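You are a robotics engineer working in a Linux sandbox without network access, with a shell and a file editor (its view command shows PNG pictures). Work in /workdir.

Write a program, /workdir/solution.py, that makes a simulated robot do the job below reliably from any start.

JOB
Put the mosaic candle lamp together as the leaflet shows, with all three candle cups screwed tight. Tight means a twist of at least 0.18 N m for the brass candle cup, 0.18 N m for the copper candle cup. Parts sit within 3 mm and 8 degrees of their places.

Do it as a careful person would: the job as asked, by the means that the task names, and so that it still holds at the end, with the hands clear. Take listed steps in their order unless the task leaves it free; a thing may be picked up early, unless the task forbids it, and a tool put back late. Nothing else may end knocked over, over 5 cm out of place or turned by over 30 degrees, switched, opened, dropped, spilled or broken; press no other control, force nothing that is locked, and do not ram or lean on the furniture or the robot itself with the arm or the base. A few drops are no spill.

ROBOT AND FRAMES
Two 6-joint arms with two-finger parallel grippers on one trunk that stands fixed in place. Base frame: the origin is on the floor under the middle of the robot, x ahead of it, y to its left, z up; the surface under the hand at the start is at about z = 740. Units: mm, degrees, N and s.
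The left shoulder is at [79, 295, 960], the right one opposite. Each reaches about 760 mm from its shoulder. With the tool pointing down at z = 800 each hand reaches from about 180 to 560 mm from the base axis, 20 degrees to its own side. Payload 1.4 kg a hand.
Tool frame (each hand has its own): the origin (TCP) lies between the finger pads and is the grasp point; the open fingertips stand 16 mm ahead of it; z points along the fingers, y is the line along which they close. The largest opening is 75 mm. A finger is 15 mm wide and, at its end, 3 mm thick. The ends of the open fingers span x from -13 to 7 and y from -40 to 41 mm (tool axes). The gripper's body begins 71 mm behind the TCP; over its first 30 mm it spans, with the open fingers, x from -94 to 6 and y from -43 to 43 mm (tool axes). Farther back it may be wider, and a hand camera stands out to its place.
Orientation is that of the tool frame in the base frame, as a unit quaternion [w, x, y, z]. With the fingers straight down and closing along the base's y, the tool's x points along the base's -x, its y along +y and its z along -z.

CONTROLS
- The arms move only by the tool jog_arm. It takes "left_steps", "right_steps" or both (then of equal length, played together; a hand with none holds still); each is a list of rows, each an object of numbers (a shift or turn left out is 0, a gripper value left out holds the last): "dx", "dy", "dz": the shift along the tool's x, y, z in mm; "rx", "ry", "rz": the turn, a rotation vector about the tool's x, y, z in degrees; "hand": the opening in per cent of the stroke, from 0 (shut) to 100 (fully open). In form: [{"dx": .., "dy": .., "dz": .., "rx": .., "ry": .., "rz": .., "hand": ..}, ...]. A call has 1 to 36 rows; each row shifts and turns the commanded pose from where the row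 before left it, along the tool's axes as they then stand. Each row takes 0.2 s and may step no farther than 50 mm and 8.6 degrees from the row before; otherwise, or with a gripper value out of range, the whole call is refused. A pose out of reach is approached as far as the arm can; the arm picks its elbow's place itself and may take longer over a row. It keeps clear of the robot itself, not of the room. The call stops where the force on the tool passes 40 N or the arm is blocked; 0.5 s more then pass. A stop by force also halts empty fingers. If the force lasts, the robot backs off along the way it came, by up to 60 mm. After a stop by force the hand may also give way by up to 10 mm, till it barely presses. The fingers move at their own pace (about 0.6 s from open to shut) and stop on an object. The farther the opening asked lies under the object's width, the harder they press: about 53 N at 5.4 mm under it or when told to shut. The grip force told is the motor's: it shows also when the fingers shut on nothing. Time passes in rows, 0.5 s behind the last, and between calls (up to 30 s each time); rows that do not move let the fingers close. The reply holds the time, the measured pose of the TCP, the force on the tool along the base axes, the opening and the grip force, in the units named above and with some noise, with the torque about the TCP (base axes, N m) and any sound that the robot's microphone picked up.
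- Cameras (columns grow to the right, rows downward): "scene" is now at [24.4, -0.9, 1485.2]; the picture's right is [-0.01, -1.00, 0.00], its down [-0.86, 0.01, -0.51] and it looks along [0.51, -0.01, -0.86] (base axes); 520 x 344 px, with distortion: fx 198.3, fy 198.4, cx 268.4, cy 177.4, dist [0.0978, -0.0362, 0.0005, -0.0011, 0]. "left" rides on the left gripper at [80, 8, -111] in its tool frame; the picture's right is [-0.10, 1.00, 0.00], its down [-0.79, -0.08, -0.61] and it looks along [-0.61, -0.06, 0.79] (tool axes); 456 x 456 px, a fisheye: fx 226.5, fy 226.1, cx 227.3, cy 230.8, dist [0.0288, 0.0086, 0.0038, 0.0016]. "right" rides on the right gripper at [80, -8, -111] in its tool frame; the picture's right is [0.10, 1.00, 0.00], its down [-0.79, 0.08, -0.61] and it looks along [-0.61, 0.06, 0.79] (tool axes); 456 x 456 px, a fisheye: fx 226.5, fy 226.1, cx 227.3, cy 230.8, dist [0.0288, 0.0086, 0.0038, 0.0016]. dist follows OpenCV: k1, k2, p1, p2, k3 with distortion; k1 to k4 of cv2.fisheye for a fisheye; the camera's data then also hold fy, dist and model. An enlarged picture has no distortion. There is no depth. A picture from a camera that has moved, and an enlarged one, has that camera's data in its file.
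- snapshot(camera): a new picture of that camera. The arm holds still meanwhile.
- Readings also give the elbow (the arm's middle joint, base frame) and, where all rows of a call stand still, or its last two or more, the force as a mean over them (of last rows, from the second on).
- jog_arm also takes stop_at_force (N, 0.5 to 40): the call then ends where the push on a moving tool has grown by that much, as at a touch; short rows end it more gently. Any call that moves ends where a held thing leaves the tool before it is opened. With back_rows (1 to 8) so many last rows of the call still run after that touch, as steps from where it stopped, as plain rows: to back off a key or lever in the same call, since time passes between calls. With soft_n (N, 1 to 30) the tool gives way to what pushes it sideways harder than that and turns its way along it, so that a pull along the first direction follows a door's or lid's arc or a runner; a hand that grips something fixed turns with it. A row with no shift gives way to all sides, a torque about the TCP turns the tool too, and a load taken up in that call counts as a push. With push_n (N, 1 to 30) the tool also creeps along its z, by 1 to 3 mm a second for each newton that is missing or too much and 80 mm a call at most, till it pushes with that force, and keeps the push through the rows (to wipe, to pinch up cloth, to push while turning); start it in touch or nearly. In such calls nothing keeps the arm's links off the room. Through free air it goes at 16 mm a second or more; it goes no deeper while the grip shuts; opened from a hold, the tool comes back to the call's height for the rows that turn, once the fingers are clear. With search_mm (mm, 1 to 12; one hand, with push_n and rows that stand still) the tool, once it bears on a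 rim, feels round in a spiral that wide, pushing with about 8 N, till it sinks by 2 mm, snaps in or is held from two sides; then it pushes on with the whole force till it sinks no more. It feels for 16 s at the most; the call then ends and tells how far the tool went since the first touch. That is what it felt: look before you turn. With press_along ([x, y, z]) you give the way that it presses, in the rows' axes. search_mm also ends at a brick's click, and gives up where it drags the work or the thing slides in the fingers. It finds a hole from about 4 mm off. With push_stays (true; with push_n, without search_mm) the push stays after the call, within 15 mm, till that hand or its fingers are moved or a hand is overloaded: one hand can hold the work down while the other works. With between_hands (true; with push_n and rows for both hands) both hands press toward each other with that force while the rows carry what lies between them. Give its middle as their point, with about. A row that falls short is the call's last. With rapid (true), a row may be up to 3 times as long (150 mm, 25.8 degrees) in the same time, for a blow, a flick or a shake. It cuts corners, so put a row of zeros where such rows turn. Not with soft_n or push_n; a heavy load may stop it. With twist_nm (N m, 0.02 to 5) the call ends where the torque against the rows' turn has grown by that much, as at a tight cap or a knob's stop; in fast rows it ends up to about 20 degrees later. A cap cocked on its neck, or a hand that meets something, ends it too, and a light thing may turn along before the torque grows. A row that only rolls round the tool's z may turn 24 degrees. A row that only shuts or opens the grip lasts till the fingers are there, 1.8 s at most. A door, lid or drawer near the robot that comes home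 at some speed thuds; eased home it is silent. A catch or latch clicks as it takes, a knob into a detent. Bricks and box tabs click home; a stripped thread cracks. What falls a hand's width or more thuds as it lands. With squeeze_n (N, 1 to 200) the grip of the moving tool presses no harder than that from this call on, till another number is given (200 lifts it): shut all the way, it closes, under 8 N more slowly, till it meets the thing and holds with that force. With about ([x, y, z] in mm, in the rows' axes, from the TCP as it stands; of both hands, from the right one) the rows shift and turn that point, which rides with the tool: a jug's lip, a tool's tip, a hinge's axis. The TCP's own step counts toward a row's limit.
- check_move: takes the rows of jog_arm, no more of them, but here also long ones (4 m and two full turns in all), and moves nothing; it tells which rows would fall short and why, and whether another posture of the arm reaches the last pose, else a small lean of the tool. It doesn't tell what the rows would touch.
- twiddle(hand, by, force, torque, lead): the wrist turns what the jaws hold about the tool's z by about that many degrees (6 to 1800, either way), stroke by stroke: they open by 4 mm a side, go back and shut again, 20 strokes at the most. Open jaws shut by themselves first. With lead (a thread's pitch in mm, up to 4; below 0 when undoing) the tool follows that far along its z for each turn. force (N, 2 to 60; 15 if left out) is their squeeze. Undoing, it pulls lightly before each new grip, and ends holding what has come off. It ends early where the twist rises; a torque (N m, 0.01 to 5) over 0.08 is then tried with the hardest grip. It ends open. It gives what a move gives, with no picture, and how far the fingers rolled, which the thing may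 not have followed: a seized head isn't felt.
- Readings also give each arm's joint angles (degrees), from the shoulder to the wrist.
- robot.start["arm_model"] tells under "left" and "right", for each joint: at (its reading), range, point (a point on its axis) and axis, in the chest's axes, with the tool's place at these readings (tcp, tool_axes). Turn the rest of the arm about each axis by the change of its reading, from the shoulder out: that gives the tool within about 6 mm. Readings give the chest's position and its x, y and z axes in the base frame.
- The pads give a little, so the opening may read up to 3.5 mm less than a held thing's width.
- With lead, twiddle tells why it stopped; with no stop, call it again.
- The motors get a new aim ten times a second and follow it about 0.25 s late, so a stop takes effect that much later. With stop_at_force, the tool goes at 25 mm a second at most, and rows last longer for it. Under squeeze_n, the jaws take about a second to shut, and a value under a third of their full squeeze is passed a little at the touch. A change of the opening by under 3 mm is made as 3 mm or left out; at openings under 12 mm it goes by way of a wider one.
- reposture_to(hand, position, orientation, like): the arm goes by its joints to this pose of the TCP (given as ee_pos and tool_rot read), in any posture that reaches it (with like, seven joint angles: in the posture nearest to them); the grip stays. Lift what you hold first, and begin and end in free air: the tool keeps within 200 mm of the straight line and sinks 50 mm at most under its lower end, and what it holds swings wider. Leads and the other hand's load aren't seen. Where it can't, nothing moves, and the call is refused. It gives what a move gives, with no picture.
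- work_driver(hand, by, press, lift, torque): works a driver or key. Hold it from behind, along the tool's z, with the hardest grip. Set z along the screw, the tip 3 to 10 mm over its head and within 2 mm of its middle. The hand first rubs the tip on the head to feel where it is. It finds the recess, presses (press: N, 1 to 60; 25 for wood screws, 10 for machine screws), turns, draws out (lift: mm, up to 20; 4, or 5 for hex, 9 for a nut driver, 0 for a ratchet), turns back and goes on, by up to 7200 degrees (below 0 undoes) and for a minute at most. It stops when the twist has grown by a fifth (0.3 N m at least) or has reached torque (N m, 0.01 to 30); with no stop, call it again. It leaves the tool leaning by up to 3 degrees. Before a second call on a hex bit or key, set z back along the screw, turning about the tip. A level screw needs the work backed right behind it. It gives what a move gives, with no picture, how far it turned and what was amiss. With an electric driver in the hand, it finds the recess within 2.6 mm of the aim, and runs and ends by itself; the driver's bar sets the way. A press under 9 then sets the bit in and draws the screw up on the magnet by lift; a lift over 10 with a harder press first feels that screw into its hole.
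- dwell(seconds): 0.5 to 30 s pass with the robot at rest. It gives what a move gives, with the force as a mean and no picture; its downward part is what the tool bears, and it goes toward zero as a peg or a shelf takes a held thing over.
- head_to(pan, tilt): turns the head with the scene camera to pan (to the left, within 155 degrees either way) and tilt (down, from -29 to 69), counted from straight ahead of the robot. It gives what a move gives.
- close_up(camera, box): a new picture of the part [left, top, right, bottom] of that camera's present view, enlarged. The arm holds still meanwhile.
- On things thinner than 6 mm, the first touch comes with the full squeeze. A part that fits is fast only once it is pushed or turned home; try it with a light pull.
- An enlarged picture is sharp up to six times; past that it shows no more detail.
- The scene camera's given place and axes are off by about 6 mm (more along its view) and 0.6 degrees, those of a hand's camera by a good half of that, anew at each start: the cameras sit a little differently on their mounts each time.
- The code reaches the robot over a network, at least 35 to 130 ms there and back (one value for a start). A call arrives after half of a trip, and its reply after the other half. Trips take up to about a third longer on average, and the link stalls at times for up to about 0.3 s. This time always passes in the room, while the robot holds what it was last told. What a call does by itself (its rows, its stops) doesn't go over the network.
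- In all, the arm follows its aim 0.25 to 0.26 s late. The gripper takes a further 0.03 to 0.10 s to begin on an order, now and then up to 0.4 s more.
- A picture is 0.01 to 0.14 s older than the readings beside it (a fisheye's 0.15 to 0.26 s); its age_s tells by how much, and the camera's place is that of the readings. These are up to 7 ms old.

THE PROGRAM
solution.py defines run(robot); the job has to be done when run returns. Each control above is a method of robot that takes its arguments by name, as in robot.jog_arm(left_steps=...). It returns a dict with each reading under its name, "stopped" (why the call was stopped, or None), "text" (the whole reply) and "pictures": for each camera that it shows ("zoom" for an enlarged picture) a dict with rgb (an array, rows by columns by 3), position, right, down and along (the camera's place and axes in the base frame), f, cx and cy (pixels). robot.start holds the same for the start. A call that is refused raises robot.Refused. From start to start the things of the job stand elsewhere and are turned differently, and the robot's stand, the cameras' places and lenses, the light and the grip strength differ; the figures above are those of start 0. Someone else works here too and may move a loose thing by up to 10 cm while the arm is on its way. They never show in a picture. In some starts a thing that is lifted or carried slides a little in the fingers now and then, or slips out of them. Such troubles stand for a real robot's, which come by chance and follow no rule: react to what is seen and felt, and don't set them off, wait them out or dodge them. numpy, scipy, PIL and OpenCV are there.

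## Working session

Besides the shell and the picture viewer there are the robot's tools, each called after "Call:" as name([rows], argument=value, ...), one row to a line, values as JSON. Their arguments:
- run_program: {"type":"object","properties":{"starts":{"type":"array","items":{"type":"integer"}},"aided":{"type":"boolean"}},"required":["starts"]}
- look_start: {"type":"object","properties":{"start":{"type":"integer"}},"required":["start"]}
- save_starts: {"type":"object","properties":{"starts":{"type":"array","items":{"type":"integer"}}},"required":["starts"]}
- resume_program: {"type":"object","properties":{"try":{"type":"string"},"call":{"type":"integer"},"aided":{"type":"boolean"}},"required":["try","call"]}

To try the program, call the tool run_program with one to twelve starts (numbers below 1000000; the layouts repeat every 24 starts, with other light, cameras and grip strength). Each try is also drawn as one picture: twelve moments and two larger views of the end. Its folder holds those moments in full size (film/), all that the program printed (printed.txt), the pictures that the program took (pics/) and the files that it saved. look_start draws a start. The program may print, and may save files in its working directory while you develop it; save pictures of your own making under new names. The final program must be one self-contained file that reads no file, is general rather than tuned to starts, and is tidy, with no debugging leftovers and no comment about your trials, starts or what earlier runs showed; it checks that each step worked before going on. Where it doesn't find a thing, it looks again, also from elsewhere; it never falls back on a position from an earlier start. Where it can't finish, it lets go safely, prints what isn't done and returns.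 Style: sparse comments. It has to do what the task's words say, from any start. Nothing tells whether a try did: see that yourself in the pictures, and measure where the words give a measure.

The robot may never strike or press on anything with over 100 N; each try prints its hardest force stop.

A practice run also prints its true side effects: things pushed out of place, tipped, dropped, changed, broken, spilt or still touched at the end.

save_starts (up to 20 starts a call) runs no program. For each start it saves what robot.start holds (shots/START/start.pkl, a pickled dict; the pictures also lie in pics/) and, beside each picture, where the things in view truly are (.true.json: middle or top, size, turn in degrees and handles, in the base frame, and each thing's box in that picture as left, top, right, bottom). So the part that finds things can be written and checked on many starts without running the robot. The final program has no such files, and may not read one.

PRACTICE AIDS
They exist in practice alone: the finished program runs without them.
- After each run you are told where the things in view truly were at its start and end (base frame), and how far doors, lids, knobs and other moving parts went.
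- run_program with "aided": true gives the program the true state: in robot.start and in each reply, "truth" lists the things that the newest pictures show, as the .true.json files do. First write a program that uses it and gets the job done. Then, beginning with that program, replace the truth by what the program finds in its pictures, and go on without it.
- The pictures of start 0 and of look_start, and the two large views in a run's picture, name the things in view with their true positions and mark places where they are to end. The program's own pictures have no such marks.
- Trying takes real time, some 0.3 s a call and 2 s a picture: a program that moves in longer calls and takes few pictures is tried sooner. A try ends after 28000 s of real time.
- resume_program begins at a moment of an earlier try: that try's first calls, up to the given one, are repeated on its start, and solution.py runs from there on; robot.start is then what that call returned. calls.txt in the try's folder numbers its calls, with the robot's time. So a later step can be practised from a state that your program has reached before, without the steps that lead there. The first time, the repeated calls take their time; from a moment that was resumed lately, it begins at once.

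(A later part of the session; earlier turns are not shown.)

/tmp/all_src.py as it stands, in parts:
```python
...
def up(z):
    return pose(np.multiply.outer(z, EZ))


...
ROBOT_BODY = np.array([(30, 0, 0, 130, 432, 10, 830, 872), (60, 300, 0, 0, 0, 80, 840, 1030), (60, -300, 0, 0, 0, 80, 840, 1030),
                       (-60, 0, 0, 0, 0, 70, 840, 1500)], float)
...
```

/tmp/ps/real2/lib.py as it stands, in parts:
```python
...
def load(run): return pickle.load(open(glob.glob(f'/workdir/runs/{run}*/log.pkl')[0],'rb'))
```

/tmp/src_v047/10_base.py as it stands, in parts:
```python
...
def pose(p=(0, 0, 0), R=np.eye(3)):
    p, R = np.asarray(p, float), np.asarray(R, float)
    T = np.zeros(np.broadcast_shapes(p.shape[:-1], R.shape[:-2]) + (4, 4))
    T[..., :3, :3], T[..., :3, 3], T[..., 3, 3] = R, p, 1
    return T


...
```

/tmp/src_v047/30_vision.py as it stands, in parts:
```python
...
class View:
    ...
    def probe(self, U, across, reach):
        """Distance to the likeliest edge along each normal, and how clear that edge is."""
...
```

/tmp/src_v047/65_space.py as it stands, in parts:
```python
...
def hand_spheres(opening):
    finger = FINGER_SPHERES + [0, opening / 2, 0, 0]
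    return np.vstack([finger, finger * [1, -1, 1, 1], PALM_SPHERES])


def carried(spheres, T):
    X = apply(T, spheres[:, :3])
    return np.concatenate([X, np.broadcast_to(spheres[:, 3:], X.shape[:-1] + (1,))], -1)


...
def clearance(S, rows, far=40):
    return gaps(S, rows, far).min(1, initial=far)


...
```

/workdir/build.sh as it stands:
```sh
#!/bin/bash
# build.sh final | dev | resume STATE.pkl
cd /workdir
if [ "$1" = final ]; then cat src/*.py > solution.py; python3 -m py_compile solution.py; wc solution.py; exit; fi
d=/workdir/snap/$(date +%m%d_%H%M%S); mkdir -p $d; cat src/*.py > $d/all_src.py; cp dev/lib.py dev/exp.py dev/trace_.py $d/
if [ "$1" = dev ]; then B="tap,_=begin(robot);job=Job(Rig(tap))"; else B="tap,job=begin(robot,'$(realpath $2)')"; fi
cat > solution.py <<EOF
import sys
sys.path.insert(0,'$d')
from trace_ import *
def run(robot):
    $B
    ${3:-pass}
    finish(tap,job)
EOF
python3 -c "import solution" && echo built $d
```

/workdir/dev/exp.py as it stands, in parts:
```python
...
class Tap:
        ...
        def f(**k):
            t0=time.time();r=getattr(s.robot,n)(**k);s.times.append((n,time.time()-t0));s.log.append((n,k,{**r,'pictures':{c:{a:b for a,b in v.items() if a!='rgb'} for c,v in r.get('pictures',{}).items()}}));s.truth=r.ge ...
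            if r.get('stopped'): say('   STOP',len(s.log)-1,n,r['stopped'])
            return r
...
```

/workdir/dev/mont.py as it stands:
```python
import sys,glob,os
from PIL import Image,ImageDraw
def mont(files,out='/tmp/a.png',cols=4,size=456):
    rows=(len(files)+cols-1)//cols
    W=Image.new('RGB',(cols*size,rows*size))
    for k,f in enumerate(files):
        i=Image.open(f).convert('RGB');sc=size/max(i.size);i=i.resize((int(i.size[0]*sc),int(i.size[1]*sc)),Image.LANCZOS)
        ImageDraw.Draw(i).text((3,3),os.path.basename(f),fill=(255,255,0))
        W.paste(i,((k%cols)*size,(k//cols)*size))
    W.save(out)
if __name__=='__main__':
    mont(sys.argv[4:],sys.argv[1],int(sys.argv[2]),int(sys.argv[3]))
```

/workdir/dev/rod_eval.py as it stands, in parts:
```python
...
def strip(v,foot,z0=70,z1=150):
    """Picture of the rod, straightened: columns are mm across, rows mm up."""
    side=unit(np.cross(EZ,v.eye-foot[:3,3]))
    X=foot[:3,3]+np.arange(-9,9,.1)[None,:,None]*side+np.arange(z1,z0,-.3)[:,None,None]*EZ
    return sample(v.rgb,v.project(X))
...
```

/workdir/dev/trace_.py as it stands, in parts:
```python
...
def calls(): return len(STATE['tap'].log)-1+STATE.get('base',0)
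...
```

```bash
cd /workdir; ./build.sh final; cat > /tmp/pr.py <<'EOF'
import sys,re
sys.path.insert(0,'/workdir/dev')
from lib import *
O=pickle.load(open(glob.glob('/workdir/runs/049*/probe.pkl')[0],'rb'))
B=[];F=[]
for o,T,t in O:
    m=re.search(r'row 10: ([^;]*); short by ([\d.]+) mm',t)
    early=re.search(r'row [1-9]:',t)
    if early: print('early',t[:150]);continue
    S=hand_spheres(o)
    if m:
        P=up(float(m.group(2)))@T
        Sx=carried(S,P[None])[0]
        c=np.array([clearance(s[None,None],ROBOT_BODY,80)[0] for s in Sx]);k=c.argmin()
        B.append((c.min(),o,m.group(1)[-20:],P[:3,3].round(),S[k].round(),Sx[k].round(),clearance(carried(S,up(np.linspace(0,200,41))@T),ROBOT_BODY,80).min().round(1)))
    else:
        F.append((clearance(carried(S,up(np.linspace(0,200,41))@T),ROBOT_BODY,80).min(),o))
print(len(B),len(F))
for b in sorted(B,key=lambda b:-b[0])[:45]: print('%.1f'%b[0],*b[1:])
print(np.sort([f[0] for f in F])[:60])
print(np.histogram([b[-1] for b in B],np.arange(-15,36,3)),np.histogram([f[0] for f in F],np.arange(-15,36,3))[0])
EOF
python3 /tmp/pr.py
```

```text
  2325  14990 116432 solution.py
early right hand would fall short: row 6, 7, 8, 9, 10 (row 6: the arm would meet the other arm; short by 7.0 mm and 0.0 degrees; no clear posture reaches th
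early right hand would fall short: row 7, 8, 9, 10 (row 7: the arm would meet the other arm; short by 21.0 mm and 10.0 degrees; no clear posture reaches the
early right hand would fall short: row 8, 9, 10 (row 8: the arm would meet the other arm; short by 15.0 mm and 6.0 degrees; another posture of the arm reach
early right hand would fall short: row 7, 8, 9, 10 (row 7: the arm would meet the other arm; short by 15.0 mm and 7.0 degrees; no clear posture reaches the 
early right hand would fall short: row 5, 6, 7, 8, 9, 10 (row 5: the arm would meet the other arm; short by 9.0 mm and 3.0 degrees; no clear posture reaches
early right hand would fall short: row 5, 6, 7, 8, 9, 10 (row 5: the arm would meet the other arm; short by 27.0 mm and 2.0 degrees; no clear posture reache
early right hand would fall short: row 6, 7, 8, 9, 10 (row 6: the arm would meet the other arm; short by 9.0 mm and 0.0 degrees; no clear posture reaches th
early right hand would fall short: row 6, 7, 8, 9, 10 (row 6: the arm would meet the other arm; short by 16.0 mm and 3.0 degrees; no clear posture reaches t
early right hand would fall short: row 6, 7, 8, 9, 10 (row 6: the arm would meet the other arm; short by 10.0 mm and 4.0 degrees; no clear posture reaches t
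early right hand would fall short: row 5, 6, 7, 8, 9, 10 (row 5: the arm would meet the other arm; short by 24.0 mm and 4.0 degrees; no clear posture reache
early right hand would fall short: row 6, 7, 8, 9, 10 (row 6: the arm would meet the other arm; short by 9.0 mm and 1.0 degrees; no clear posture reaches th
early right hand would fall short: row 5, 6, 7, 8, 9, 10 (row 5: the arm would meet the other arm; short by 9.0 mm and 0.0 degrees; no clear posture reaches
early right hand would fall short: row 6, 7, 8, 9, 10 (row 6: the arm would meet the other arm; short by 26.0 mm and 9.0 degrees; no clear posture reaches t
early right hand would fall short: row 5, 6, 7, 8, 9, 10 (row 5: the arm would meet the other arm; short by 20.0 mm and 5.0 degrees; no clear posture reache
early right hand would fall short: row 6, 7, 8, 9, 10 (row 6: the arm would meet the other arm; short by 26.0 mm and 5.0 degrees; no clear posture reaches t
early right hand would fall short: row 5, 6, 7, 8, 9, 10 (row 5: the arm would meet the other arm; short by 36.0 mm and 1.0 degrees; no clear posture reache
early right hand would fall short: row 5, 6, 7, 8, 9, 10 (row 5: the arm would meet the other arm; short by 32.0 mm and 2.0 degrees; no clear posture reache
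early right hand would fall short: row 5, 6, 7, 8, 9, 10 (row 5: the arm would meet the other arm; short by 23.0 mm and 3.0 degrees; no clear posture reache
early right hand would fall short: row 7, 8, 9, 10 (row 7: the arm would meet the other arm; short by 15.0 mm and 6.0 degrees; no clear posture reaches the 
early right hand would fall short: row 5, 6, 7, 8, 9, 10 (row 5: the arm would meet the other arm; short by 13.0 mm and 1.0 degrees; no clear posture reache
early right hand would fall short: row 6, 7, 8, 9, 10 (row 6: the arm would meet the other arm; short by 9.0 mm and 2.0 degrees; no clear posture reaches th
early right hand would fall short: row 5, 6, 7, 8, 9, 10 (row 5: the arm would meet the other arm; short by 11.0 mm and 2.0 degrees; no clear posture reache
early right hand would fall short: row 5, 6, 7, 8, 9, 10 (row 5: the arm would meet the other arm; short by 12.0 mm and 5.0 degrees; no clear posture reache
early right hand would fall short: row 6, 7, 8, 9, 10 (row 6: the arm would meet the other arm; short by 22.0 mm and 2.0 degrees; no clear posture reaches t
early right hand would fall short: row 8, 9, 10 (row 8: the arm would meet the other arm; short by 8.0 mm and 0.0 degrees; another posture of the arm reache
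early right hand would fall short: row 7, 8, 9, 10 (row 7: the arm would meet the other arm; short by 7.0 mm and 3.0 degrees; another posture of the arm rea
early right hand would fall short: row 5, 6, 7, 8, 9, 10 (row 5: the arm would meet the other arm; short by 17.0 mm and 1.0 degrees; no clear posture reache
early right hand would fall short: row 6, 7, 8, 9, 10 (row 6: the arm would meet the other arm; short by 18.0 mm and 6.0 degrees; no clear posture reaches t
early right hand would fall short: row 8, 9, 10 (row 8: the arm would meet the other arm; short by 9.0 mm and 2.0 degrees; another posture of the arm reache
early right hand would fall short: row 5, 6, 7, 8, 9, 10 (row 5: the arm would meet the other arm; short by 21.0 mm and 0.0 degrees; no clear posture reache
early right hand would fall short: row 6, 7, 8, 9, 10 (row 6: the arm would meet the other arm; short by 13.0 mm and 4.0 degrees; no clear posture reaches t
early right hand would fall short: row 6, 7, 8, 9, 10 (row 6: the arm would meet the other arm; short by 28.0 mm and 2.0 degrees; no clear posture reaches t
early right hand would fall short: row 5, 6, 7, 8, 9, 10 (row 5: the arm would meet the other arm; short by 15.0 mm and 0.0 degrees; no clear posture reache
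early right hand would fall short: row 5, 6, 7, 8, 9, 10 (row 5: the arm would meet the other arm; short by 24.0 mm and 0.0 degrees; no clear posture reache
early right hand would fall short: row 5, 6, 7, 8, 9, 10 (row 5: the arm would meet the other arm; short by 21.0 mm and 0.0 degrees; no clear posture reache
early right hand would fall short: row 5, 6, 7, 8, 9, 10 (row 5: the arm would meet the other arm; short by 5.0 mm and 0.0 degrees; no clear posture reaches
early right hand would fall short: row 6, 7, 8, 9, 10 (row 6: the arm would meet the other arm; short by 26.0 mm and 2.0 degrees; no clear posture reaches t
early right hand would fall short: row 5, 6, 7, 8, 9, 10 (row 5: the arm would meet the other arm; short by 26.0 mm and 4.0 degrees; no clear posture reache
early right hand would fall short: row 7, 8, 9, 10 (row 7: the arm would meet the other arm; short by 26.0 mm and 11.0 degrees; no clear posture reaches the
early right hand would fall short: row 6, 7, 8, 9, 10 (row 6: the arm would meet the other arm; short by 15.0 mm and 1.0 degrees; no clear posture reaches t
early right hand would fall short: row 5, 6, 7, 8, 9, 10 (row 5: the arm would meet the other arm; short by 32.0 mm and 0.0 degrees; no clear posture reache
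early right hand would fall short: row 8, 9, 10 (row 8: the arm would meet the other arm; short by 3.0 mm and 0.0 degrees; another posture of the arm reache
early right hand would fall short: row 6, 7, 8, 9, 10 (row 6: the arm would meet the other arm; short by 4.0 mm and 1.0 degrees; no clear posture reaches th
early right hand would fall short: row 8, 9, 10 (row 8: the arm would meet the other arm; short by 22.0 mm and 0.0 degrees; another posture of the arm reach
early right hand would fall short: row 5, 6, 7, 8, 9, 10 (row 5: the arm would meet the other arm; short by 21.0 mm and 2.0 degrees; no clear posture reache
early right hand would fall short: row 7, 8, 9, 10 (row 7: the arm would meet the other arm; short by 17.0 mm and 10.0 degrees; no clear posture reaches the
early right hand would fall short: row 6, 7, 8, 9, 10 (row 6: the arm would meet the other arm; short by 28.0 mm and 10.0 degrees; no clear posture reaches 
early right hand would fall short: row 6, 7, 8, 9, 10 (row 6: the arm would meet the other arm; short by 21.0 mm and 1.0 degrees; no clear posture reaches t
early right hand would fall short: row 5, 6, 7, 8, 9, 10 (row 5: the arm would meet the other arm; short by 43.0 mm and 4.0 degrees; no clear posture reache
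early right hand would fall short: row 6, 7, 8, 9, 10 (row 6: the arm would meet the other arm; short by 17.0 mm and 7.0 degrees; no clear posture reaches t
early right hand would fall short: row 9, 10 (row 9: the arm would meet the other arm; short by 29.0 mm and 14.0 degrees; another posture of the arm reaches
early right hand would fall short: row 6, 7, 8, 9, 10 (row 6: the arm would meet the other arm; short by 9.0 mm and 1.0 degrees; no clear posture reaches th
early right hand would fall short: row 5, 6, 7, 8, 9, 10 (row 5: the arm would meet the other arm; short by 25.0 mm and 4.0 degrees; no clear posture reache
early right hand would fall short: row 6, 7, 8, 9, 10 (row 6: the arm would meet the other arm; short by 7.0 mm and 5.0 degrees; no clear posture reaches th
early right hand would fall short: row 5, 6, 7, 8, 9, 10 (row 5: the arm would meet the other arm; short by 10.0 mm and 2.0 degrees; no clear posture reache
early right hand would fall short: row 5, 6, 7, 8, 9, 10 (row 5: the arm would meet the other arm; short by 4.0 mm and 0.0 degrees; no clear posture reaches
early right hand would fall short: row 8, 9, 10 (row 8: the arm would meet the other arm; short by 7.0 mm and 0.0 degrees; another posture of the arm reache
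early right hand would fall short: row 8, 9, 10 (row 8: the arm would meet the other arm; short by 13.0 mm and 1.0 degrees; another posture of the arm reach
early right hand would fall short: row 5, 6, 7, 8, 9, 10 (row 5: the arm would meet the other arm; short by 30.0 mm and 7.0 degrees; no clear posture reache
early right hand would fall short: row 5, 6, 7, 8, 9, 10 (row 5: the arm would meet the other arm; short by 8.0 mm and 1.0 degrees; no clear posture reaches
early right hand would fall short: row 7, 8, 9, 10 (row 7: the arm would meet the other arm; short by 4.0 mm and 1.0 degrees; another posture of the arm rea
early right hand would fall short: row 6, 7, 8, 9, 10 (row 6: the arm would meet the other arm; short by 27.0 mm and 2.0 degrees; no clear posture reaches t
early right hand would fall short: row 7, 8, 9, 10 (row 7: the arm would meet the other arm; short by 19.0 mm and 6.0 degrees; no clear posture reaches the 
early right hand would fall short: row 7, 8, 9, 10 (row 7: the arm would meet the other arm; short by 3.0 mm and 2.0 degrees; another posture of the arm rea
early right hand would fall short: row 5, 6, 7, 8, 9, 10 (row 5: the arm would meet the other arm; short by 7.0 mm and 2.0 degrees; no clear posture reaches
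early right hand would fall short: row 6, 7, 8, 9, 10 (row 6: the arm would meet the other arm; short by 10.0 mm and 1.0 degrees; no clear posture reaches t
early right hand would fall short: row 7, 8, 9, 10 (row 7: the arm would meet the other arm; short by 18.0 mm and 7.0 degrees; no clear posture reaches the 
early right hand would fall short: row 6, 7, 8, 9, 10 (row 6: the arm would meet the other arm; short by 22.0 mm and 10.0 degrees; no clear posture reaches 
early right hand would fall short: row 7, 8, 9, 10 (row 7: the arm would meet the other arm; short by 8.0 mm and 1.0 degrees; another posture of the arm rea
early right hand would fall short: row 5, 6, 7, 8, 9, 10 (row 5: the arm would meet the other arm; short by 17.0 mm and 6.0 degrees; no clear posture reache
early right hand would fall short: row 8, 9, 10 (row 8: the arm would meet the other arm; short by 5.0 mm and 1.0 degrees; another posture of the arm reache
early right hand would fall short: row 4, 5, 6, 7, 8, 9, 10 (row 4: the arm would meet the other arm; short by 6.0 mm and 2.0 degrees; no clear posture reac
early right hand would fall short: row 9, 10 (row 9: the arm would meet the other arm; short by 9.0 mm and 2.0 degrees; another posture of the arm reaches t
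early right hand would fall short: row 6, 7, 8, 9, 10 (row 6: the arm would meet the other arm; short by 31.0 mm and 2.0 degrees; no clear posture reaches t
early right hand would fall short: row 6, 7, 8, 9, 10 (row 6: the arm would meet the other arm; short by 25.0 mm and 3.0 degrees; no clear posture reaches t
early right hand would fall short: row 6, 7, 8, 9, 10 (row 6: the arm would meet the other arm; short by 11.0 mm and 4.0 degrees; no clear posture reaches t
early right hand would fall short: row 8, 9, 10 (row 8: the arm would meet the other arm; short by 7.0 mm and 1.0 degrees; another posture of the arm reache
early right hand would fall short: row 6, 7, 8, 9, 10 (row 6: the arm would meet the other arm; short by 5.0 mm and 2.0 degrees; no clear posture reaches th
early right hand would fall short: row 6, 7, 8, 9, 10 (row 6: the arm would meet the other arm; short by 18.0 mm and 1.0 degrees; no clear posture reaches t
early right hand would fall short: row 6, 7, 8, 9, 10 (row 6: the arm would meet the other arm; short by 8.0 mm and 1.0 degrees; no clear posture reaches th
early right hand would fall short: row 5, 6, 7, 8, 9, 10 (row 5: the arm would meet the other arm; short by 26.0 mm and 10.0 degrees; no clear posture reach
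early right hand would fall short: row 7, 8, 9, 10 (row 7: the arm would meet the other arm; short by 16.0 mm and 1.0 degrees; another posture of the arm re
early right hand would fall short: row 5, 6, 7, 8, 9, 10 (row 5: the arm would meet the other arm; short by 16.0 mm and 7.0 degrees; no clear posture reache
early right hand would fall short: row 5, 6, 7, 8, 9, 10 (row 5: the arm would meet the other arm; short by 13.0 mm and 2.0 degrees; no clear posture reache
early right hand would fall short: row 5, 6, 7, 8, 9, 10 (row 5: the arm would meet the other arm; short by 5.0 mm and 1.0 degrees; no clear posture reaches
early right hand would fall short: row 5, 6, 7, 8, 9, 10 (row 5: the arm would meet the other arm; short by 39.0 mm and 5.0 degrees; no clear posture reache
early right hand would fall short: row 6, 7, 8, 9, 10 (row 6: the arm would meet the other arm; short by 12.0 mm and 6.0 degrees; no clear posture reaches t
early right hand would fall short: row 7, 8, 9, 10 (row 7: the arm would meet the other arm; short by 21.0 mm and 2.0 degrees; no clear posture reaches the 
early right hand would fall short: row 8, 9, 10 (row 8: the arm would meet the other arm; short by 20.0 mm and 9.0 degrees; another posture of the arm reach
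early right hand would fall short: row 5, 6, 7, 8, 9, 10 (row 5: the arm would meet the other arm; short by 6.0 mm and 0.0 degrees; no clear posture reaches
early right hand would fall short: row 5, 6, 7, 8, 9, 10 (row 5: the arm would meet the other arm; short by 21.0 mm and 2.0 degrees; no clear posture reache
early right hand would fall short: row 7, 8, 9, 10 (row 7: the arm would meet the other arm; short by 7.0 mm and 1.0 degrees; no clear posture reaches the l
early right hand would fall short: row 6, 7, 8, 9, 10 (row 6: the arm would meet the other arm; short by 10.0 mm and 5.0 degrees; no clear posture reaches t
early right hand would fall short: row 6, 7, 8, 9, 10 (row 6: the arm would meet the other arm; short by 16.0 mm and 3.0 degrees; no clear posture reaches t
early right hand would fall short: row 7, 8, 9, 10 (row 7: the arm would meet the other arm; short by 21.0 mm and 14.0 degrees; no clear posture reaches the
early right hand would fall short: row 6, 7, 8, 9, 10 (row 6: the arm would meet the other arm; short by 16.0 mm and 0.0 degrees; no clear posture reaches t
early right hand would fall short: row 6, 7, 8, 9, 10 (row 6: the arm would meet the other arm; short by 8.0 mm and 3.0 degrees; no clear posture reaches th
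early right hand would fall short: row 5, 6, 7, 8, 9, 10 (row 5: the arm would meet the other arm; short by 5.0 mm and 1.0 degrees; no clear posture reaches
early right hand would fall short: row 6, 7, 8, 9, 10 (row 6: the arm would meet the other arm; short by 5.0 mm and 3.0 degrees; no clear posture reaches th
early right hand would fall short: row 8, 9, 10 (row 8: the arm would meet the other arm; short by 13.0 mm and 5.0 degrees; another posture of the arm reach
early right hand would fall short: row 5, 6, 7, 8, 9, 10 (row 5: the arm would meet the other arm; short by 34.0 mm and 5.0 degrees; no clear posture reache
early right hand would fall short: row 6, 7, 8, 9, 10 (row 6: the arm would meet the other arm; short by 12.0 mm and 1.0 degrees; no clear posture reaches t
early right hand would fall short: row 5, 6, 7, 8, 9, 10 (row 5: the arm would meet the other arm; short by 13.0 mm and 6.0 degrees; no clear posture reache
early right hand would fall short: row 5, 6, 7, 8, 9, 10 (row 5: the arm would meet the other arm; short by 16.0 mm and 1.0 degrees; no clear posture reache
early right hand would fall short: row 5, 6, 7, 8, 9, 10 (row 5: the arm would meet the other arm; short by 4.0 mm and 1.0 degrees; no clear posture reaches
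early right hand would fall short: row 6, 7, 8, 9, 10 (row 6: the arm would meet the other arm; short by 22.0 mm and 3.0 degrees; no clear posture reaches t
early right hand would fall short: row 5, 6, 7, 8, 9, 10 (row 5: the arm would meet the other arm; short by 11.0 mm and 1.0 degrees; no clear posture reache
early right hand would fall short: row 9, 10 (row 9: the arm would meet the other arm; short by 27.0 mm and 13.0 degrees; another posture of the arm reaches
early right hand would fall short: row 6, 7, 8, 9, 10 (row 6: the arm would meet the other arm; short by 24.0 mm and 2.0 degrees; no clear posture reaches t
early right hand would fall short: row 6, 7, 8, 9, 10 (row 6: the arm would meet the other arm; short by 4.0 mm and 1.0 degrees; no clear posture reaches th
early right hand would fall short: row 7, 8, 9, 10 (row 7: the arm would meet the other arm; short by 13.0 mm and 4.0 degrees; another posture of the arm re
early right hand would fall short: row 7, 8, 9, 10 (row 7: the arm would meet the other arm; short by 21.0 mm and 5.0 degrees; no clear posture reaches the 
early right hand would fall short: row 5, 6, 7, 8, 9, 10 (row 5: the arm would meet the other arm; short by 33.0 mm and 4.0 degrees; no clear posture reache
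early right hand would fall short: row 6, 7, 8, 9, 10 (row 6: the arm would meet the other arm; short by 21.0 mm and 10.0 degrees; no clear posture reaches 
early right hand would fall short: row 7, 8, 9, 10 (row 7: the arm would meet the other arm; short by 4.0 mm and 4.0 degrees; another posture of the arm rea
early right hand would fall short: row 6, 7, 8, 9, 10 (row 6: the arm would meet the other arm; short by 7.0 mm and 4.0 degrees; no clear posture reaches th
early right hand would fall short: row 5, 6, 7, 8, 9, 10 (row 5: the arm would meet the other arm; short by 15.0 mm and 3.0 degrees; no clear posture reache
early right hand would fall short: row 4, 5, 6, 7, 8, 9, 10 (row 4: the arm would meet the other arm; short by 3.0 mm and 1.0 degrees; no clear posture reac
early right hand would fall short: row 7, 8, 9, 10 (row 7: the arm would meet the other arm; short by 35.0 mm and 16.0 degrees; no clear posture reaches the
22 249
48.9 75 d meet the other arm [ 250. -253.  921.] [-14. -57. -64.   6.] [ 183. -246.  976.    6.] -7.9
2.2 75 eet the robot's body [ 181. -200.  771.] [  0.  38. -78.   8.] [ 180. -162.  849.    8.] -1.5
-2.7 75 eet the robot's body [ 116. -477.  770.] [  1.  57. -64.   6.] [ 163. -445.  834.    6.] -2.7
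-5.0 75 eet the robot's body [ 242. -228.  809.] [-73.  57. -64.   6.] [ 170. -171.  873.    6.] -10.0
-5.2 75 eet the robot's body [ 230. -406.  788.] [  1. -57. -64.   6.] [ 171. -410.  850.    6.] -5.2
-5.3 75 eet the robot's body [ 207. -483.  811.] [-14. -57. -64.   6.] [ 171. -427.  866.    6.] -8.0
-6.1 75 eet the robot's body [ 226. -382.  803.] [  1. -57. -64.   6.] [ 170. -386.  867.    6.] -6.1
-6.3 75 eet the robot's body [ 230. -267.  775.] [-73.  57. -64.   6.] [ 170. -245.  867.    6.] -8.4
-6.5 75 eet the robot's body [ 223. -421.  827.] [  1. -57. -64.   6.] [ 167. -375.  872.    6.] -9.5
-6.6 75 eet the robot's body [ 217. -464.  771.] [-73. -57. -64.   6.] [ 166. -439.  868.    6.] -6.6
-6.6 48 eet the robot's body [ 127. -462.  815.] [  1. -40. -54.   6.] [  93. -441.  869.    6.] -8.2
-6.9 48 eet the robot's body [ 213. -426.  771.] [-73. -43. -64.   6.] [ 169. -426.  868.    6.] -6.9
-7.0 75 eet the robot's body [ 252. -301.  807.] [-88.  57. -64.   6.] [ 167. -240.  871.    6.] -9.4
-7.1 48 eet the robot's body [ 218. -352.  784.] [-88.  43. -64.   6.] [ 169. -288.  869.    6.] -7.1
-7.5 20 eet the robot's body [ 151. -497.  808.] [  86.   -6. -120.   14.] [ 177. -365.  869.   14.] -8.0
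-7.8 75 eet the robot's body [ 220. -419.  814.] [  1.  53. -54.   6.] [ 168. -408.  868.    6.] -11.0
-8.0 48 eet the robot's body [ 230. -299.  806.] [-88.  43. -64.   6.] [ 168. -223.  870.    6.] -8.0
-8.2 75 eet the robot's body [ 221. -394.  830.] [  1. -53. -54.   6.] [ 168. -355.  867.    6.] -11.4
-8.2 75 eet the robot's body [ 166. -449.  858.] [  4. -41.  -6.   3.] [ 127. -437.  864.    3.] -11.4
-9.0 75 eet the robot's body [ 144. -490.  815.] [  1.  53. -54.   6.] [ 161. -439.  869.    6.] -11.7
-10.8 48 eet the robot's body [ 199. -425.  770.] [ -4.  33. -92.  12.] [ 171. -399.  860.   12.] -10.8
-11.2 20 eet the robot's body [ 193. -462.  787.] [  0. -38. -78.   8.] [ 166. -434.  865.    8.] -11.2
[-11.7  -10.04  -9.23  -9.    -8.92  -8.39  -7.21  -6.86  -6.79  -5.73  -5.7   -5.68  -5.5   -5.28  -4.99  -4.95  -4.9   -4.68  -4.55  -4.29  -4.21  -4.21  -3.66  -3.56
  -3.53  -3.52  -3.49  -3.21  -3.14  -3.09  -3.08  -3.03  -2.97  -2.91  -2.85  -2.79  -2.77  -2.68  -2.6   -2.45  -2.23  -2.22  -2.06  -1.83  -1.63  -1.5   -1.5   -1.5
  -1.5   -1.5   -1.5   -1.5   -1.5   -1.5   -1.5   -1.5   -1.5   -1.5   -1.5   -1.5 ]
(array([ 0,  9, 10,  1,  2,  0,  0,  0,  0,  0,  0,  0,  0,  0,  0,  0]), array([-15, -12,  -9,  -6,  -3,   0,   3,   6,   9,  12,  15,  18,  21,  24,  27,  30,  33])) [ 0  4  5 23 71 25 22 10 21 12  9 17 12  7 11  0]
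```

```bash
cd /workdir; cat runs/047_start1069/printed.txt | uniq -c; python3 - <<'EOF'
import glob,os
R='/workdir/runs/047_start1069'
L=[l.split() for l in open(R+'/calls.txt') if l[0].isdigit()]
P=[l for l in L if l[3] in('close_up','snapshot')]
F=sorted((f for f in glob.glob(R+'/pics/*.png') if not os.path.basename(f).startswith('000')),key=lambda f:int(os.path.basename(f).split('_')[0]))
print(len(P),len(F))
print(' '.join('%s:%s:%s'%(l[0],l[1],os.path.basename(f)[:-4]) for l,f in zip(P,F) if 780<int(os.path.basename(f).split('_')[0])<1010))
S=[f for f in F if 815<int(os.path.basename(f).split('_')[0])<895]
os.system('python3 /workdir/dev/mont.py /tmp/m.png 6 330 '+' '.join(S[:24]))
EOF
```

```text
      1 The brass cup is tight at 0.43 N m.
      1 Trying again: a part sticks to the lamp.
      1 Trying again: the brass cup is not in its place.
      1 Trying again: a part sticks to the lamp.
      1 Trying again: the brass cup is not in its place.
      1 Trying again: the brass cup is not where it was.
     10 Trying again: no way to slide the brass cup.
      1 Stopped: no way to slide the brass cup. Not done: brass cup, copper cup, white candle, white candle, white candle, blue shade, blue shade, red shade
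310 310
730:1004.9:785_zoom 732:1015.9:787_zoom 733:1016.2:788_zoom 734:1016.9:789_right 737:1019.8:792_zoom 739:1021.5:795_zoom 746:1031.0:802_zoom 748:1035.8:804_right 749:1036.1:805_zoom 751:1038.1:807_zoom 765:1054.8:821_zoom 767:1060.3:823_zoom 768:1060.5:824_right 770:1062.4:826_zoom 772:1063.8:828_zoom 778:1071.5:834_zoom 780:1078.6:837_zoom 781:1078.8:838_zoom 785:1082.2:842_zoom 786:1082.5:843_zoom 801:1099.2:858_zoom 803:1117.4:860_zoom 809:1124.4:866_zoom 810:1124.6:867_zoom 814:1127.8:871_zoom 815:1128.1:872_zoom 819:1131.3:876_zoom 820:1131.6:877_zoom 832:1144.9:890_zoom 834:1156.6:892_zoom 840:1163.5:898_zoom 841:1163.8:899_zoom 844:1166.0:902_zoom 845:1166.2:903_zoom 850:1170.5:908_zoom 851:1170.8:909_zoom 864:1185.3:922_zoom 866:1203.4:925_zoom 871:1209.1:930_zoom 872:1209.4:931_zoom 875:1211.5:934_zoom 876:1211.8:935_zoom 880:1215.0:939_zoom 881:1215.2:940_zoom 894:1229.8:953_zoom 896:1247.9:955_zoom 906:1267.6:966_scene 907:1267.7:967_zoom 908:1267.8:968_zoom 909:1267.9:969_zoom 910:1268.0:970_zoom 911:1268.1:971_zoom 912:1268.2:972_zoom 914:1273.1:974_right 917:1282.7:977_left 920:1293.7:980_right 923:1302.7:983_left 925:1307.5:985_left 927:1313.0:987_left 929:1317.1:989_left 932:1327.4:992_right 934:1331.4:994_zoom 935:1331.6:995_zoom 937:1336.1:998_zoom 938:1336.3:999_zoom 940:1342.5:1001_zoom 941:1342.8:1002_zoom 943:1352.1:1004_zoom 944:1352.3:1005_zoom 945:1352.5:1006_right 948:1355.4:1009_zoom
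```

View /tmp/m.png

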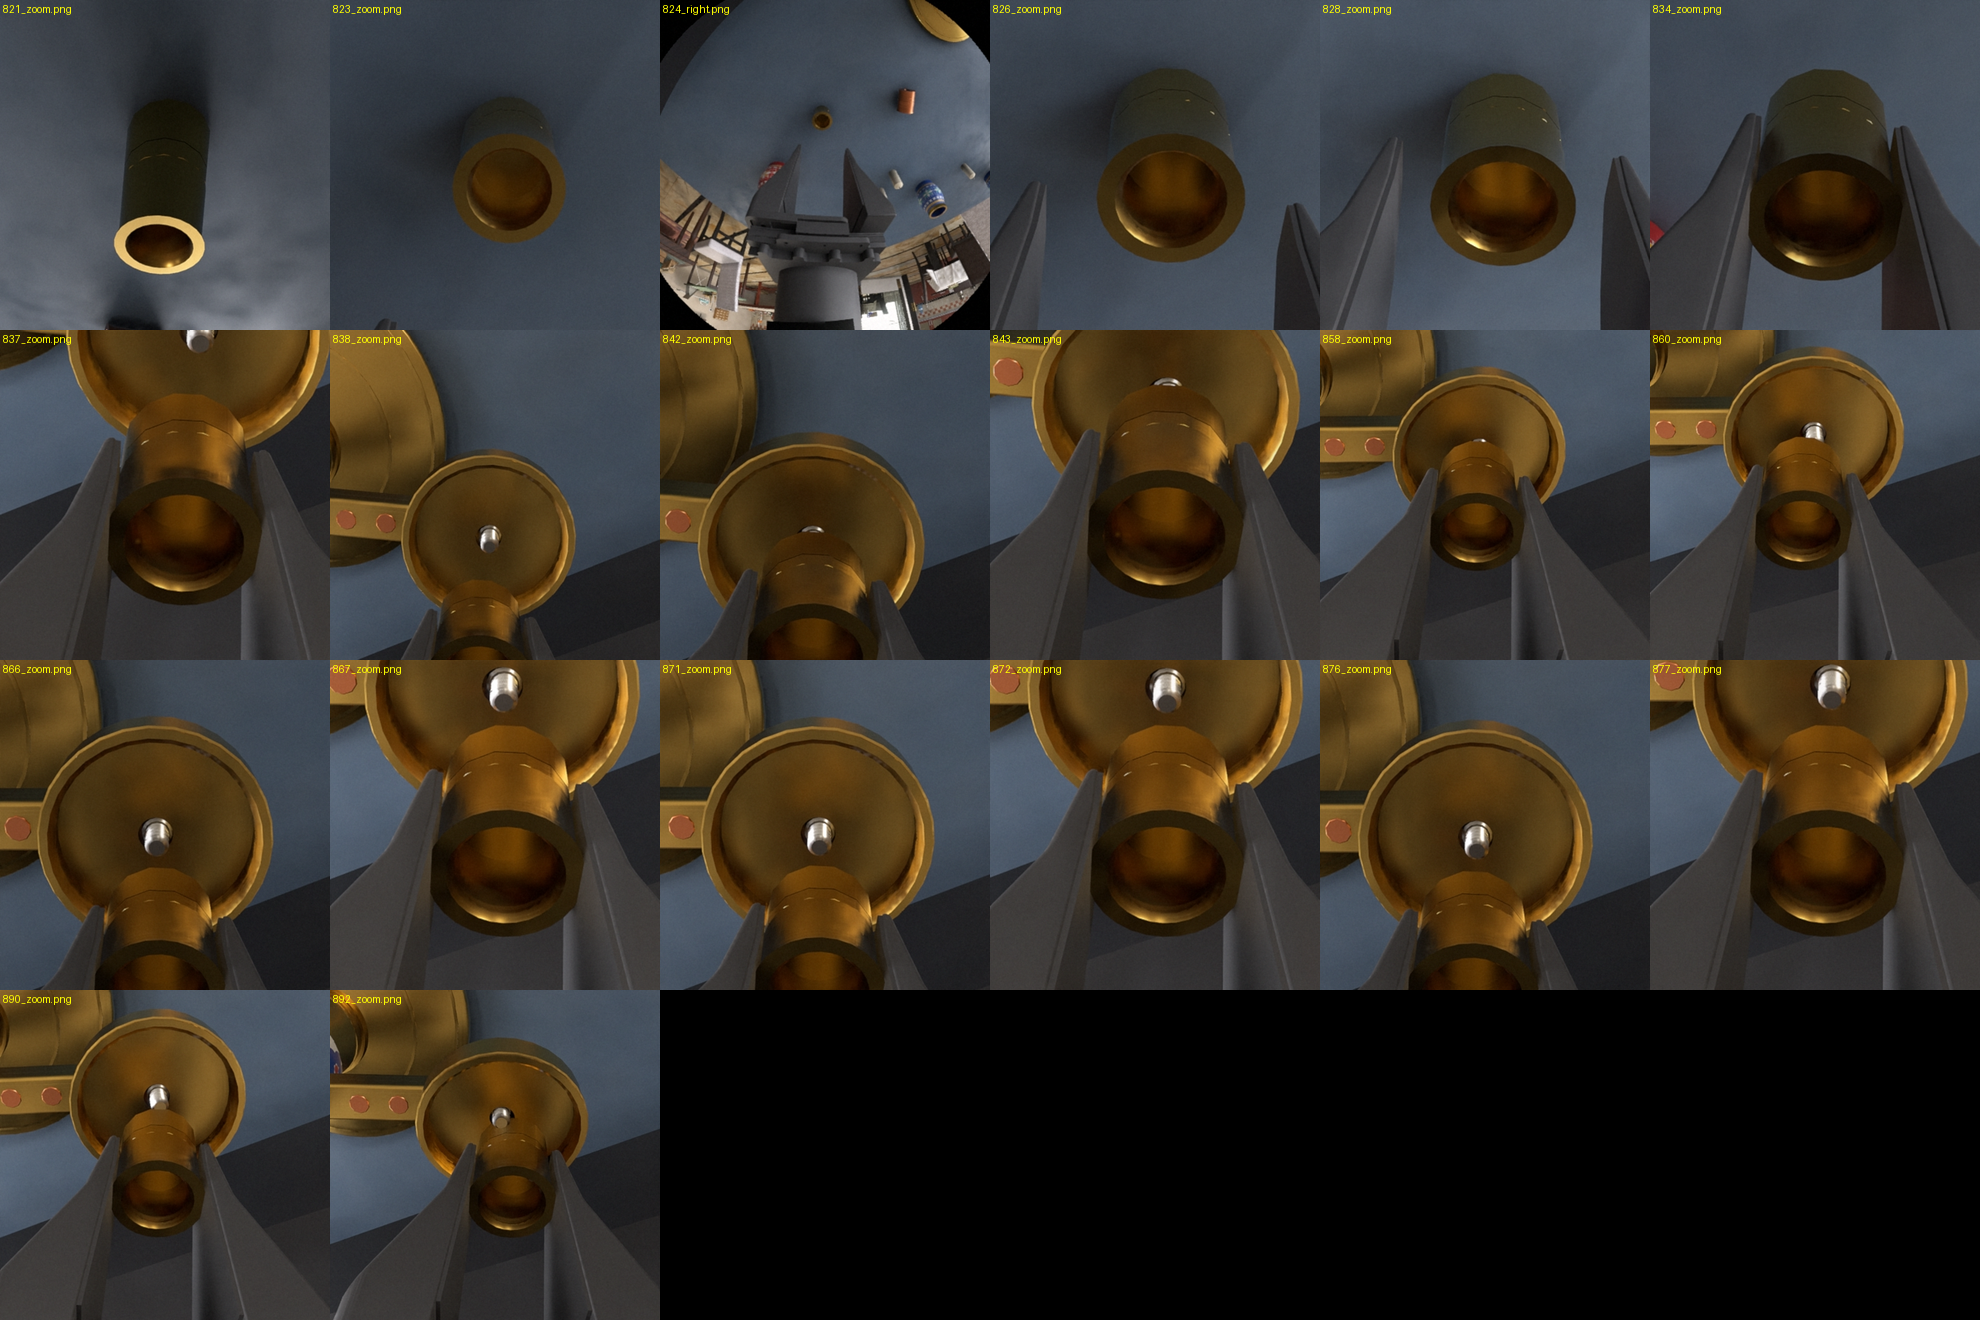

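```bash
cd /workdir; cat > /tmp/p69.py <<'EOF'
import sys,json
sys.path.insert(0,'/workdir/dev')
from lib import *
R='/workdir/runs/047_start1069/pics/'
mountR=np.array([[0.10,1,0],[-.79,.08,-.61],[-.61,.06,.79]]).T
u,s,v=np.linalg.svd(mountR);mount=pose([80,-8,-111],u@v)
for n in (837,838,842,843,858,860,866,871,876,890,892,898,902,908,922,925):
    d=json.load(open(glob.glob(R+'%d_*.json'%n)[0]))
    print(n,d['position'],{k:d[k] for k in d if k not in('position','right','down','along')} if n==837 else '',d['along'])
EOF
python3 /tmp/p69.py; cat src/40_belief.py src/60_things.py; sed -n 1,60p src/30_vision.py
```

```text
837 [290.7, -94.3, 1019.3] {'f': 1097.1, 'cx': 263.0, 'cy': 298.4, 'age_s': 0.225} [-0.5882, 0.2689, -0.7627]
838 [290.7, -94.3, 1019.3]  [-0.5882, 0.2689, -0.7627]
842 [301.9, -99.6, 1008.7]  [-0.5954, 0.2582, -0.7608]
843 [301.9, -99.6, 1008.7]  [-0.5954, 0.2582, -0.7608]
858 [299.0, -100.1, 990.9]  [-0.5814, 0.2583, -0.7716]
860 [304.9, -105.9, 987.6]  [-0.6031, 0.2957, -0.7409]
866 [299.0, -100.2, 1008.7]  [-0.5914, 0.2606, -0.7631]
871 [300.1, -99.8, 1008.0]  [-0.5986, 0.2603, -0.7576]
876 [299.5, -98.8, 1008.6]  [-0.5972, 0.2619, -0.7581]
890 [299.0, -100.0, 989.4]  [-0.5974, 0.2587, -0.7592]
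892 [290.2, -104.8, 984.8]  [-0.5825, 0.2748, -0.765]
898 [300.2, -99.6, 1008.4]  [-0.6037, 0.2653, -0.7518]
902 [300.4, -98.4, 1007.4]  [-0.6048, 0.2584, -0.7534]
908 [299.3, -100.7, 1009.0]  [-0.5942, 0.2679, -0.7585]
922 [299.4, -101.8, 989.1]  [-0.5896, 0.263, -0.7637]
925 [301.6, -104.6, 989.5]  [-0.5939, 0.288, -0.7512]


# ---------------------------------------------------------------- what is known of arms, cameras and things

# Per arm: joint offsets, sag of the two wrist joints, the arm's mount, the hand camera's mount.
ARM_GUESS = np.r_[np.zeros(6), rad([.45, .5]), 0, 0, 0, 0, rad(-1), 0, np.zeros(6)]
ARM_DOUBT = np.r_[rad([.7, 1, 1.3, 2.5, 2, 2, .3, .3]), 15, 10, 6, rad([.4, .4, .5]), 2.5, 2.5, 3.5, rad([.3, .3, .3])]
SCENE_DOUBT = np.r_[5, 5, 9, rad([.5, .5, .5])]
LENS = np.array([80.4, 7.9, -110.9])


def droop(side, q, x):
    """True less read joint angles."""
    F = frames(side, q)
    weight = apply(F[6], [[-35, 0, -115]])[..., 0, :]
    load = [np.cross(weight - F[j][..., :3, 3], -EZ)[..., None, :] @ axis[..., None] / 100
            for j, axis in ((3, F[3][..., :3, 1]), (4, side * F[4][..., :3, 2]))]
    return x[:6] + (load[0] * x[6] * np.eye(6)[3] + load[1] * x[7] * np.eye(6)[4])[..., 0, :]


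def true_tool(side, q, x):
    return nudge(x[8:14], shoulder(side)) @ frames(side, q + droop(side, q, x))[6]


class Belief:
    """Kalman filter over the errors of arms and cameras and the places (x, y, turn) of things."""

    def __init__(self):
        self.x, self.P = np.zeros(0), np.zeros((0, 0))

    def add(self, guess, doubt):
        first = len(self.x)
        self.x, self.P = np.r_[self.x, guess], np.pad(self.P, (0, len(guess)))
        slot = np.arange(first, len(self.x))
        self.reset(slot, guess, doubt)
        return slot

    def reset(self, slot, guess, doubt):
        self.x[slot], self.P[slot], self.P[:, slot] = guess, 0, 0
        self.P[slot, slot] = np.square(doubt)

    def slopes(self, slot, model, pivot):
        """How the twist of a modelled pose about the pivot depends on the state."""
        H, x = np.zeros((6, len(self.x))), self.x[slot]
        back = inv(model(x))
        H[:, slot] = np.transpose([twist(model(x + d) @ back, pivot) for d in np.eye(len(x)) * 1e-5]) * 1e5
        return H

    def learn(self, H, spread, found, left):
        """Takes in a twist that was expected within spread and is now known within left."""
        gain = self.P @ H.T @ np.linalg.inv(spread)
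        self.x = self.x + gain @ found
        self.P = self.P - gain @ (spread - left) @ gain.T
        self.P = (self.P + self.P.T) / 2


# ---------------------------------------------------------------- things, and looking at them

PLAY = np.square([.8, .8, 1, *rad([.12, .12, .12])])


class Thing:
    """A part. Its seat is its pose on what carries it: an arm, another part, or else its own
    place (x, y, turn) on the table."""

    def __init__(self, belief, kind, colour):
        self.belief, self.kind, self.colour = belief, kind, colour
        self.slot, self.seat, self.carrier, self.fitted = belief.add(np.zeros(3), np.ones(3)), HERE, None, False
        self.bound_for, self.strayed, self.grips_tried = None, False, collections.Counter()

    def __str__(self):
        return f"{self.colour} {self.kind}"

    def put(self, base, seat=HERE, doubt=2):
        self.seat, self.carrier = seat, None
        self.belief.reset(self.slot, [*base[:2, 3], heading(base[:3, 0])], 0)
        self.loosen(doubt)

    def lay(self, T):
        """Notes a pose just as it was seen."""
        base = pose([*apply(T, [0, 0, HEIGHT[self.kind] / 2])[:2], TABLE])
        self.put(base, inv(base) @ T)

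    def loosen(self, doubt):
        turns = .02 if self.lying or self.kind == "bar" else .002 * (self.kind == "foot")
        self.belief.P[self.slot, self.slot] += np.square([doubt, doubt, doubt * turns])

    def model(self, x):
        return pose([x[0], x[1], TABLE]) @ spin(2, x[2]) @ self.seat

    @property
    def T(self):
        if self.carrier is None:
            return self.model(self.belief.x[self.slot])
        return (self.carrier.tool if isinstance(self.carrier, Arm) else self.carrier.T) @ self.seat

    @property
    def bodies(self):
        return solids(self.kind, self.T)

    @property
    def middle(self):
        return apply(self.T, [0, 0, HEIGHT[self.kind] / 2])

    @property
    def lying(self):
        return abs(self.T[2, 2]) < .9

    @property
    def raised(self):
        return self.T[2, 3] > TABLE + 45

    def corners(self, margin=0):
        low, high = EXTENT[self.kind]
        return apply(self.T, box_corners(low - margin, high + margin))

    def spread(self, view, pivot):
        """How the thing's pose in the view depends on the belief, and how uncertain it is."""
        H = self.belief.slopes(self.slot, self.model, pivot) - self.belief.slopes(view.slot, view.model, pivot)
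        return H, H @ self.belief.P @ H.T + np.diag(PLAY)


class Fingers(Thing):
    """An arm's own fingertips, which show how its camera sits."""

    def __init__(self, arm):
        self.belief, self.slot, self.carrier = arm.rig.belief, arm.slot, None
        self.model = functools.partial(true_tool, arm.side, arm.q)
        self.wires = [Wire((FINGERTIP + [0, arm.gap / 2, 0]) * [1, side, 1]) for side in (1, -1)]

    def learn(self, arm):
        view = arm.close_up(apply(self.T, np.vstack([wire.P for wire in self.wires]) * 1.15))
        view.screens = ()
        fit = Sighting([view], self, [(wire, self.T) for wire in self.wires], self.T[:3, 3], search=7)
        if fit.match > .5 and fit.surprise < 5:
            fit.accept()


class Sighting(Fit):
    """Fit of bodies that go with a thing to views taken from one place."""

    def __init__(self, views, thing, bodies, pivot, others=(), search=0, start=HERE):
        for view in views:
            view.T = view.model(thing.belief.x[view.slot])
        self.thing, (self.H, self.spread) = thing, thing.spread(views[0], pivot)
        super().__init__(views, bodies, pivot, self.spread, search, others, start=start)
        self.found, self.left = twist(self.M, pivot), np.linalg.inv(self.info / 4 + self.prior)
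        self.surprise = np.sqrt(self.found @ self.prior @ self.found)

    def accept(self):
        """Learns from the fit, and gives the thing's pose just as it was seen."""
        view, belief = self.views[0], self.thing.belief
        seen = inv(view.T) @ self.M @ self.thing.T
        belief.learn(self.H, self.spread, self.found, self.left)
        return view.model(belief.x[view.slot]) @ seen


# ---------------------------------------------------------------- fitting shapes to pictures

COLOUR_AXES = np.array([[1, 0, -1], [-.65, 1.3, -.65], [.2, .2, .2]], np.float32).T
FINGER = np.array([(x, y, z) for x, z, thick in ((7, 16, 3), (-6, 16, 3), (7, -8, 7), (7, -70, 27), (-94, -70, 27), (-94, -58, 9))
                   for y in (0, thick)], float)
HOUSING = np.array([(x, y, z) for x, z in ((-94, -200), (-94, -58), (-30, -58), (7, -66), (7, -200)) for y in (-60, 60)], float)


def sample(image, U):
    U = U.astype(np.float32)
    return cv2.remap(image, U[..., 0], U[..., 1], cv2.INTER_LINEAR, borderMode=cv2.BORDER_REPLICATE)


def hull_planes(corners, margin):
    planes = ConvexHull(corners).equations
    return planes[:, :3], planes[:, 3] - margin


class View:
    """A picture with its camera; screens are convex bodies (the own gripper) that hide what lies behind."""

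    def __init__(self, picture, frame=HERE, screens=()):
        self.picture, self.rgb, self.screens = picture, picture["rgb"], screens
        u, _, v = np.linalg.svd(np.c_[picture["right"], picture["down"], picture["along"]])
        self.T = frame @ pose(picture["position"], u @ v)
        self.f, self.middle = picture["f"], np.array([picture["cx"], picture["cy"]])
        self.size = np.array(self.rgb.shape[1::-1])
        self.layers = {}

    @property
    def eye(self):
        return self.T[:3, 3]

    def layer(self, blur):
        if blur not in self.layers:
            self.layers[blur] = cv2.GaussianBlur(self.rgb.astype(np.float32), (0, 0), blur) @ COLOUR_AXES
        return self.layers[blur]

    def project(self, X):
        v = (X - self.eye) @ self.T[:3, :3]
        model, k = self.picture.get("model"), self.picture.get("dist")
        if model == "fisheye":
            a = np.arctan2(norm(v[..., :2], axis=-1), v[..., 2])[..., None]
            flat = unit(v[..., :2]) * a * np.polyval([*k[::-1], 1], a * a)
        else:
            flat = v[..., :2] / np.maximum(v[..., 2:], 1)
            if model == "radial":
                flat = flat * np.polyval([k[1], k[0], 1], np.minimum((flat ** 2).sum(-1, keepdims=True), 2.6))
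        return flat * [self.f, self.picture.get("fy", self.f)] + self.middle

    def shows(self, X, border=4):
        U = self.project(X)
        seen = ((U > border) & (U < self.size - border)).all(-1)
        if self.picture.get("model") == "fisheye":
            seen &= norm(U - self.middle, axis=-1) < 215
        for normals, offsets in self.screens:
            here, there = X @ normals.T + offsets, normals @ self.eye + offsets
            t = here / (here - there + 1e-12)
```

```bash
cd /workdir; python3 - <<'EOF'
import glob,re
n=0
for f in sorted(glob.glob('/workdir/runs/0[34]*/notes.txt')):
    L=[l.strip() for l in open(f) if not l.startswith('  fit')]
    for i,l in enumerate(L):
        if l.startswith('seek') and L[i-1].startswith('inspect') and 'cup' in L[i-1]:
            print(f.split('/')[3],'|',L[i-1][8:],'|',l[5:90],'|',L[i+1][8:])
    n+=sum(l.startswith('tighten') for l in L)
print(n)
EOF
python3 - <<'EOF'
import glob,re,collections
c=collections.Counter()
for f in sorted(glob.glob('/workdir/runs/04*/notes.txt')):
    L=[l.strip() for l in open(f) if not l.startswith('  fit')]
    last=''
    for i,l in enumerate(L):
        if l.startswith('TAKE'): last=' '.join(l.split()[2:4]);c['take '+last.split()[1]]+=1
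        if l.startswith('seek'): c['seek '+last.split()[1]]+=1
print(sorted(c.items()))
EOF
```

```text
037_start1009 | 824 brass cup (array([-0.9,  0.4,  7.9]), 4.4) | 825 ['the left tool went since the first touch: [1.8, 2.7, -6.3]'] gap 25.6 | 826 brass cup (array([-0.2,  0.2,  3.3]), 1.3)
045_start1048 | 858 brass cup (array([ 2.1, -0.8,  9. ]), 3.6) | 859 ['the right tool went since the first touch: [-3.0, -3.4, -4.3]'] gap 26.3 | 860 brass cup (array([-0.1,  0.1,  2.6]), 0.7)
214
[('seek bar', 9), ('seek bell', 1), ('seek cup', 1), ('seek pan', 2), ('seek shade', 1), ('take ball', 19), ('take bar', 33), ('take bell', 22), ('take candle', 54), ('take column', 16), ('take cup', 111), ('take foot', 13), ('take pan', 51), ('take shade', 43)]
```

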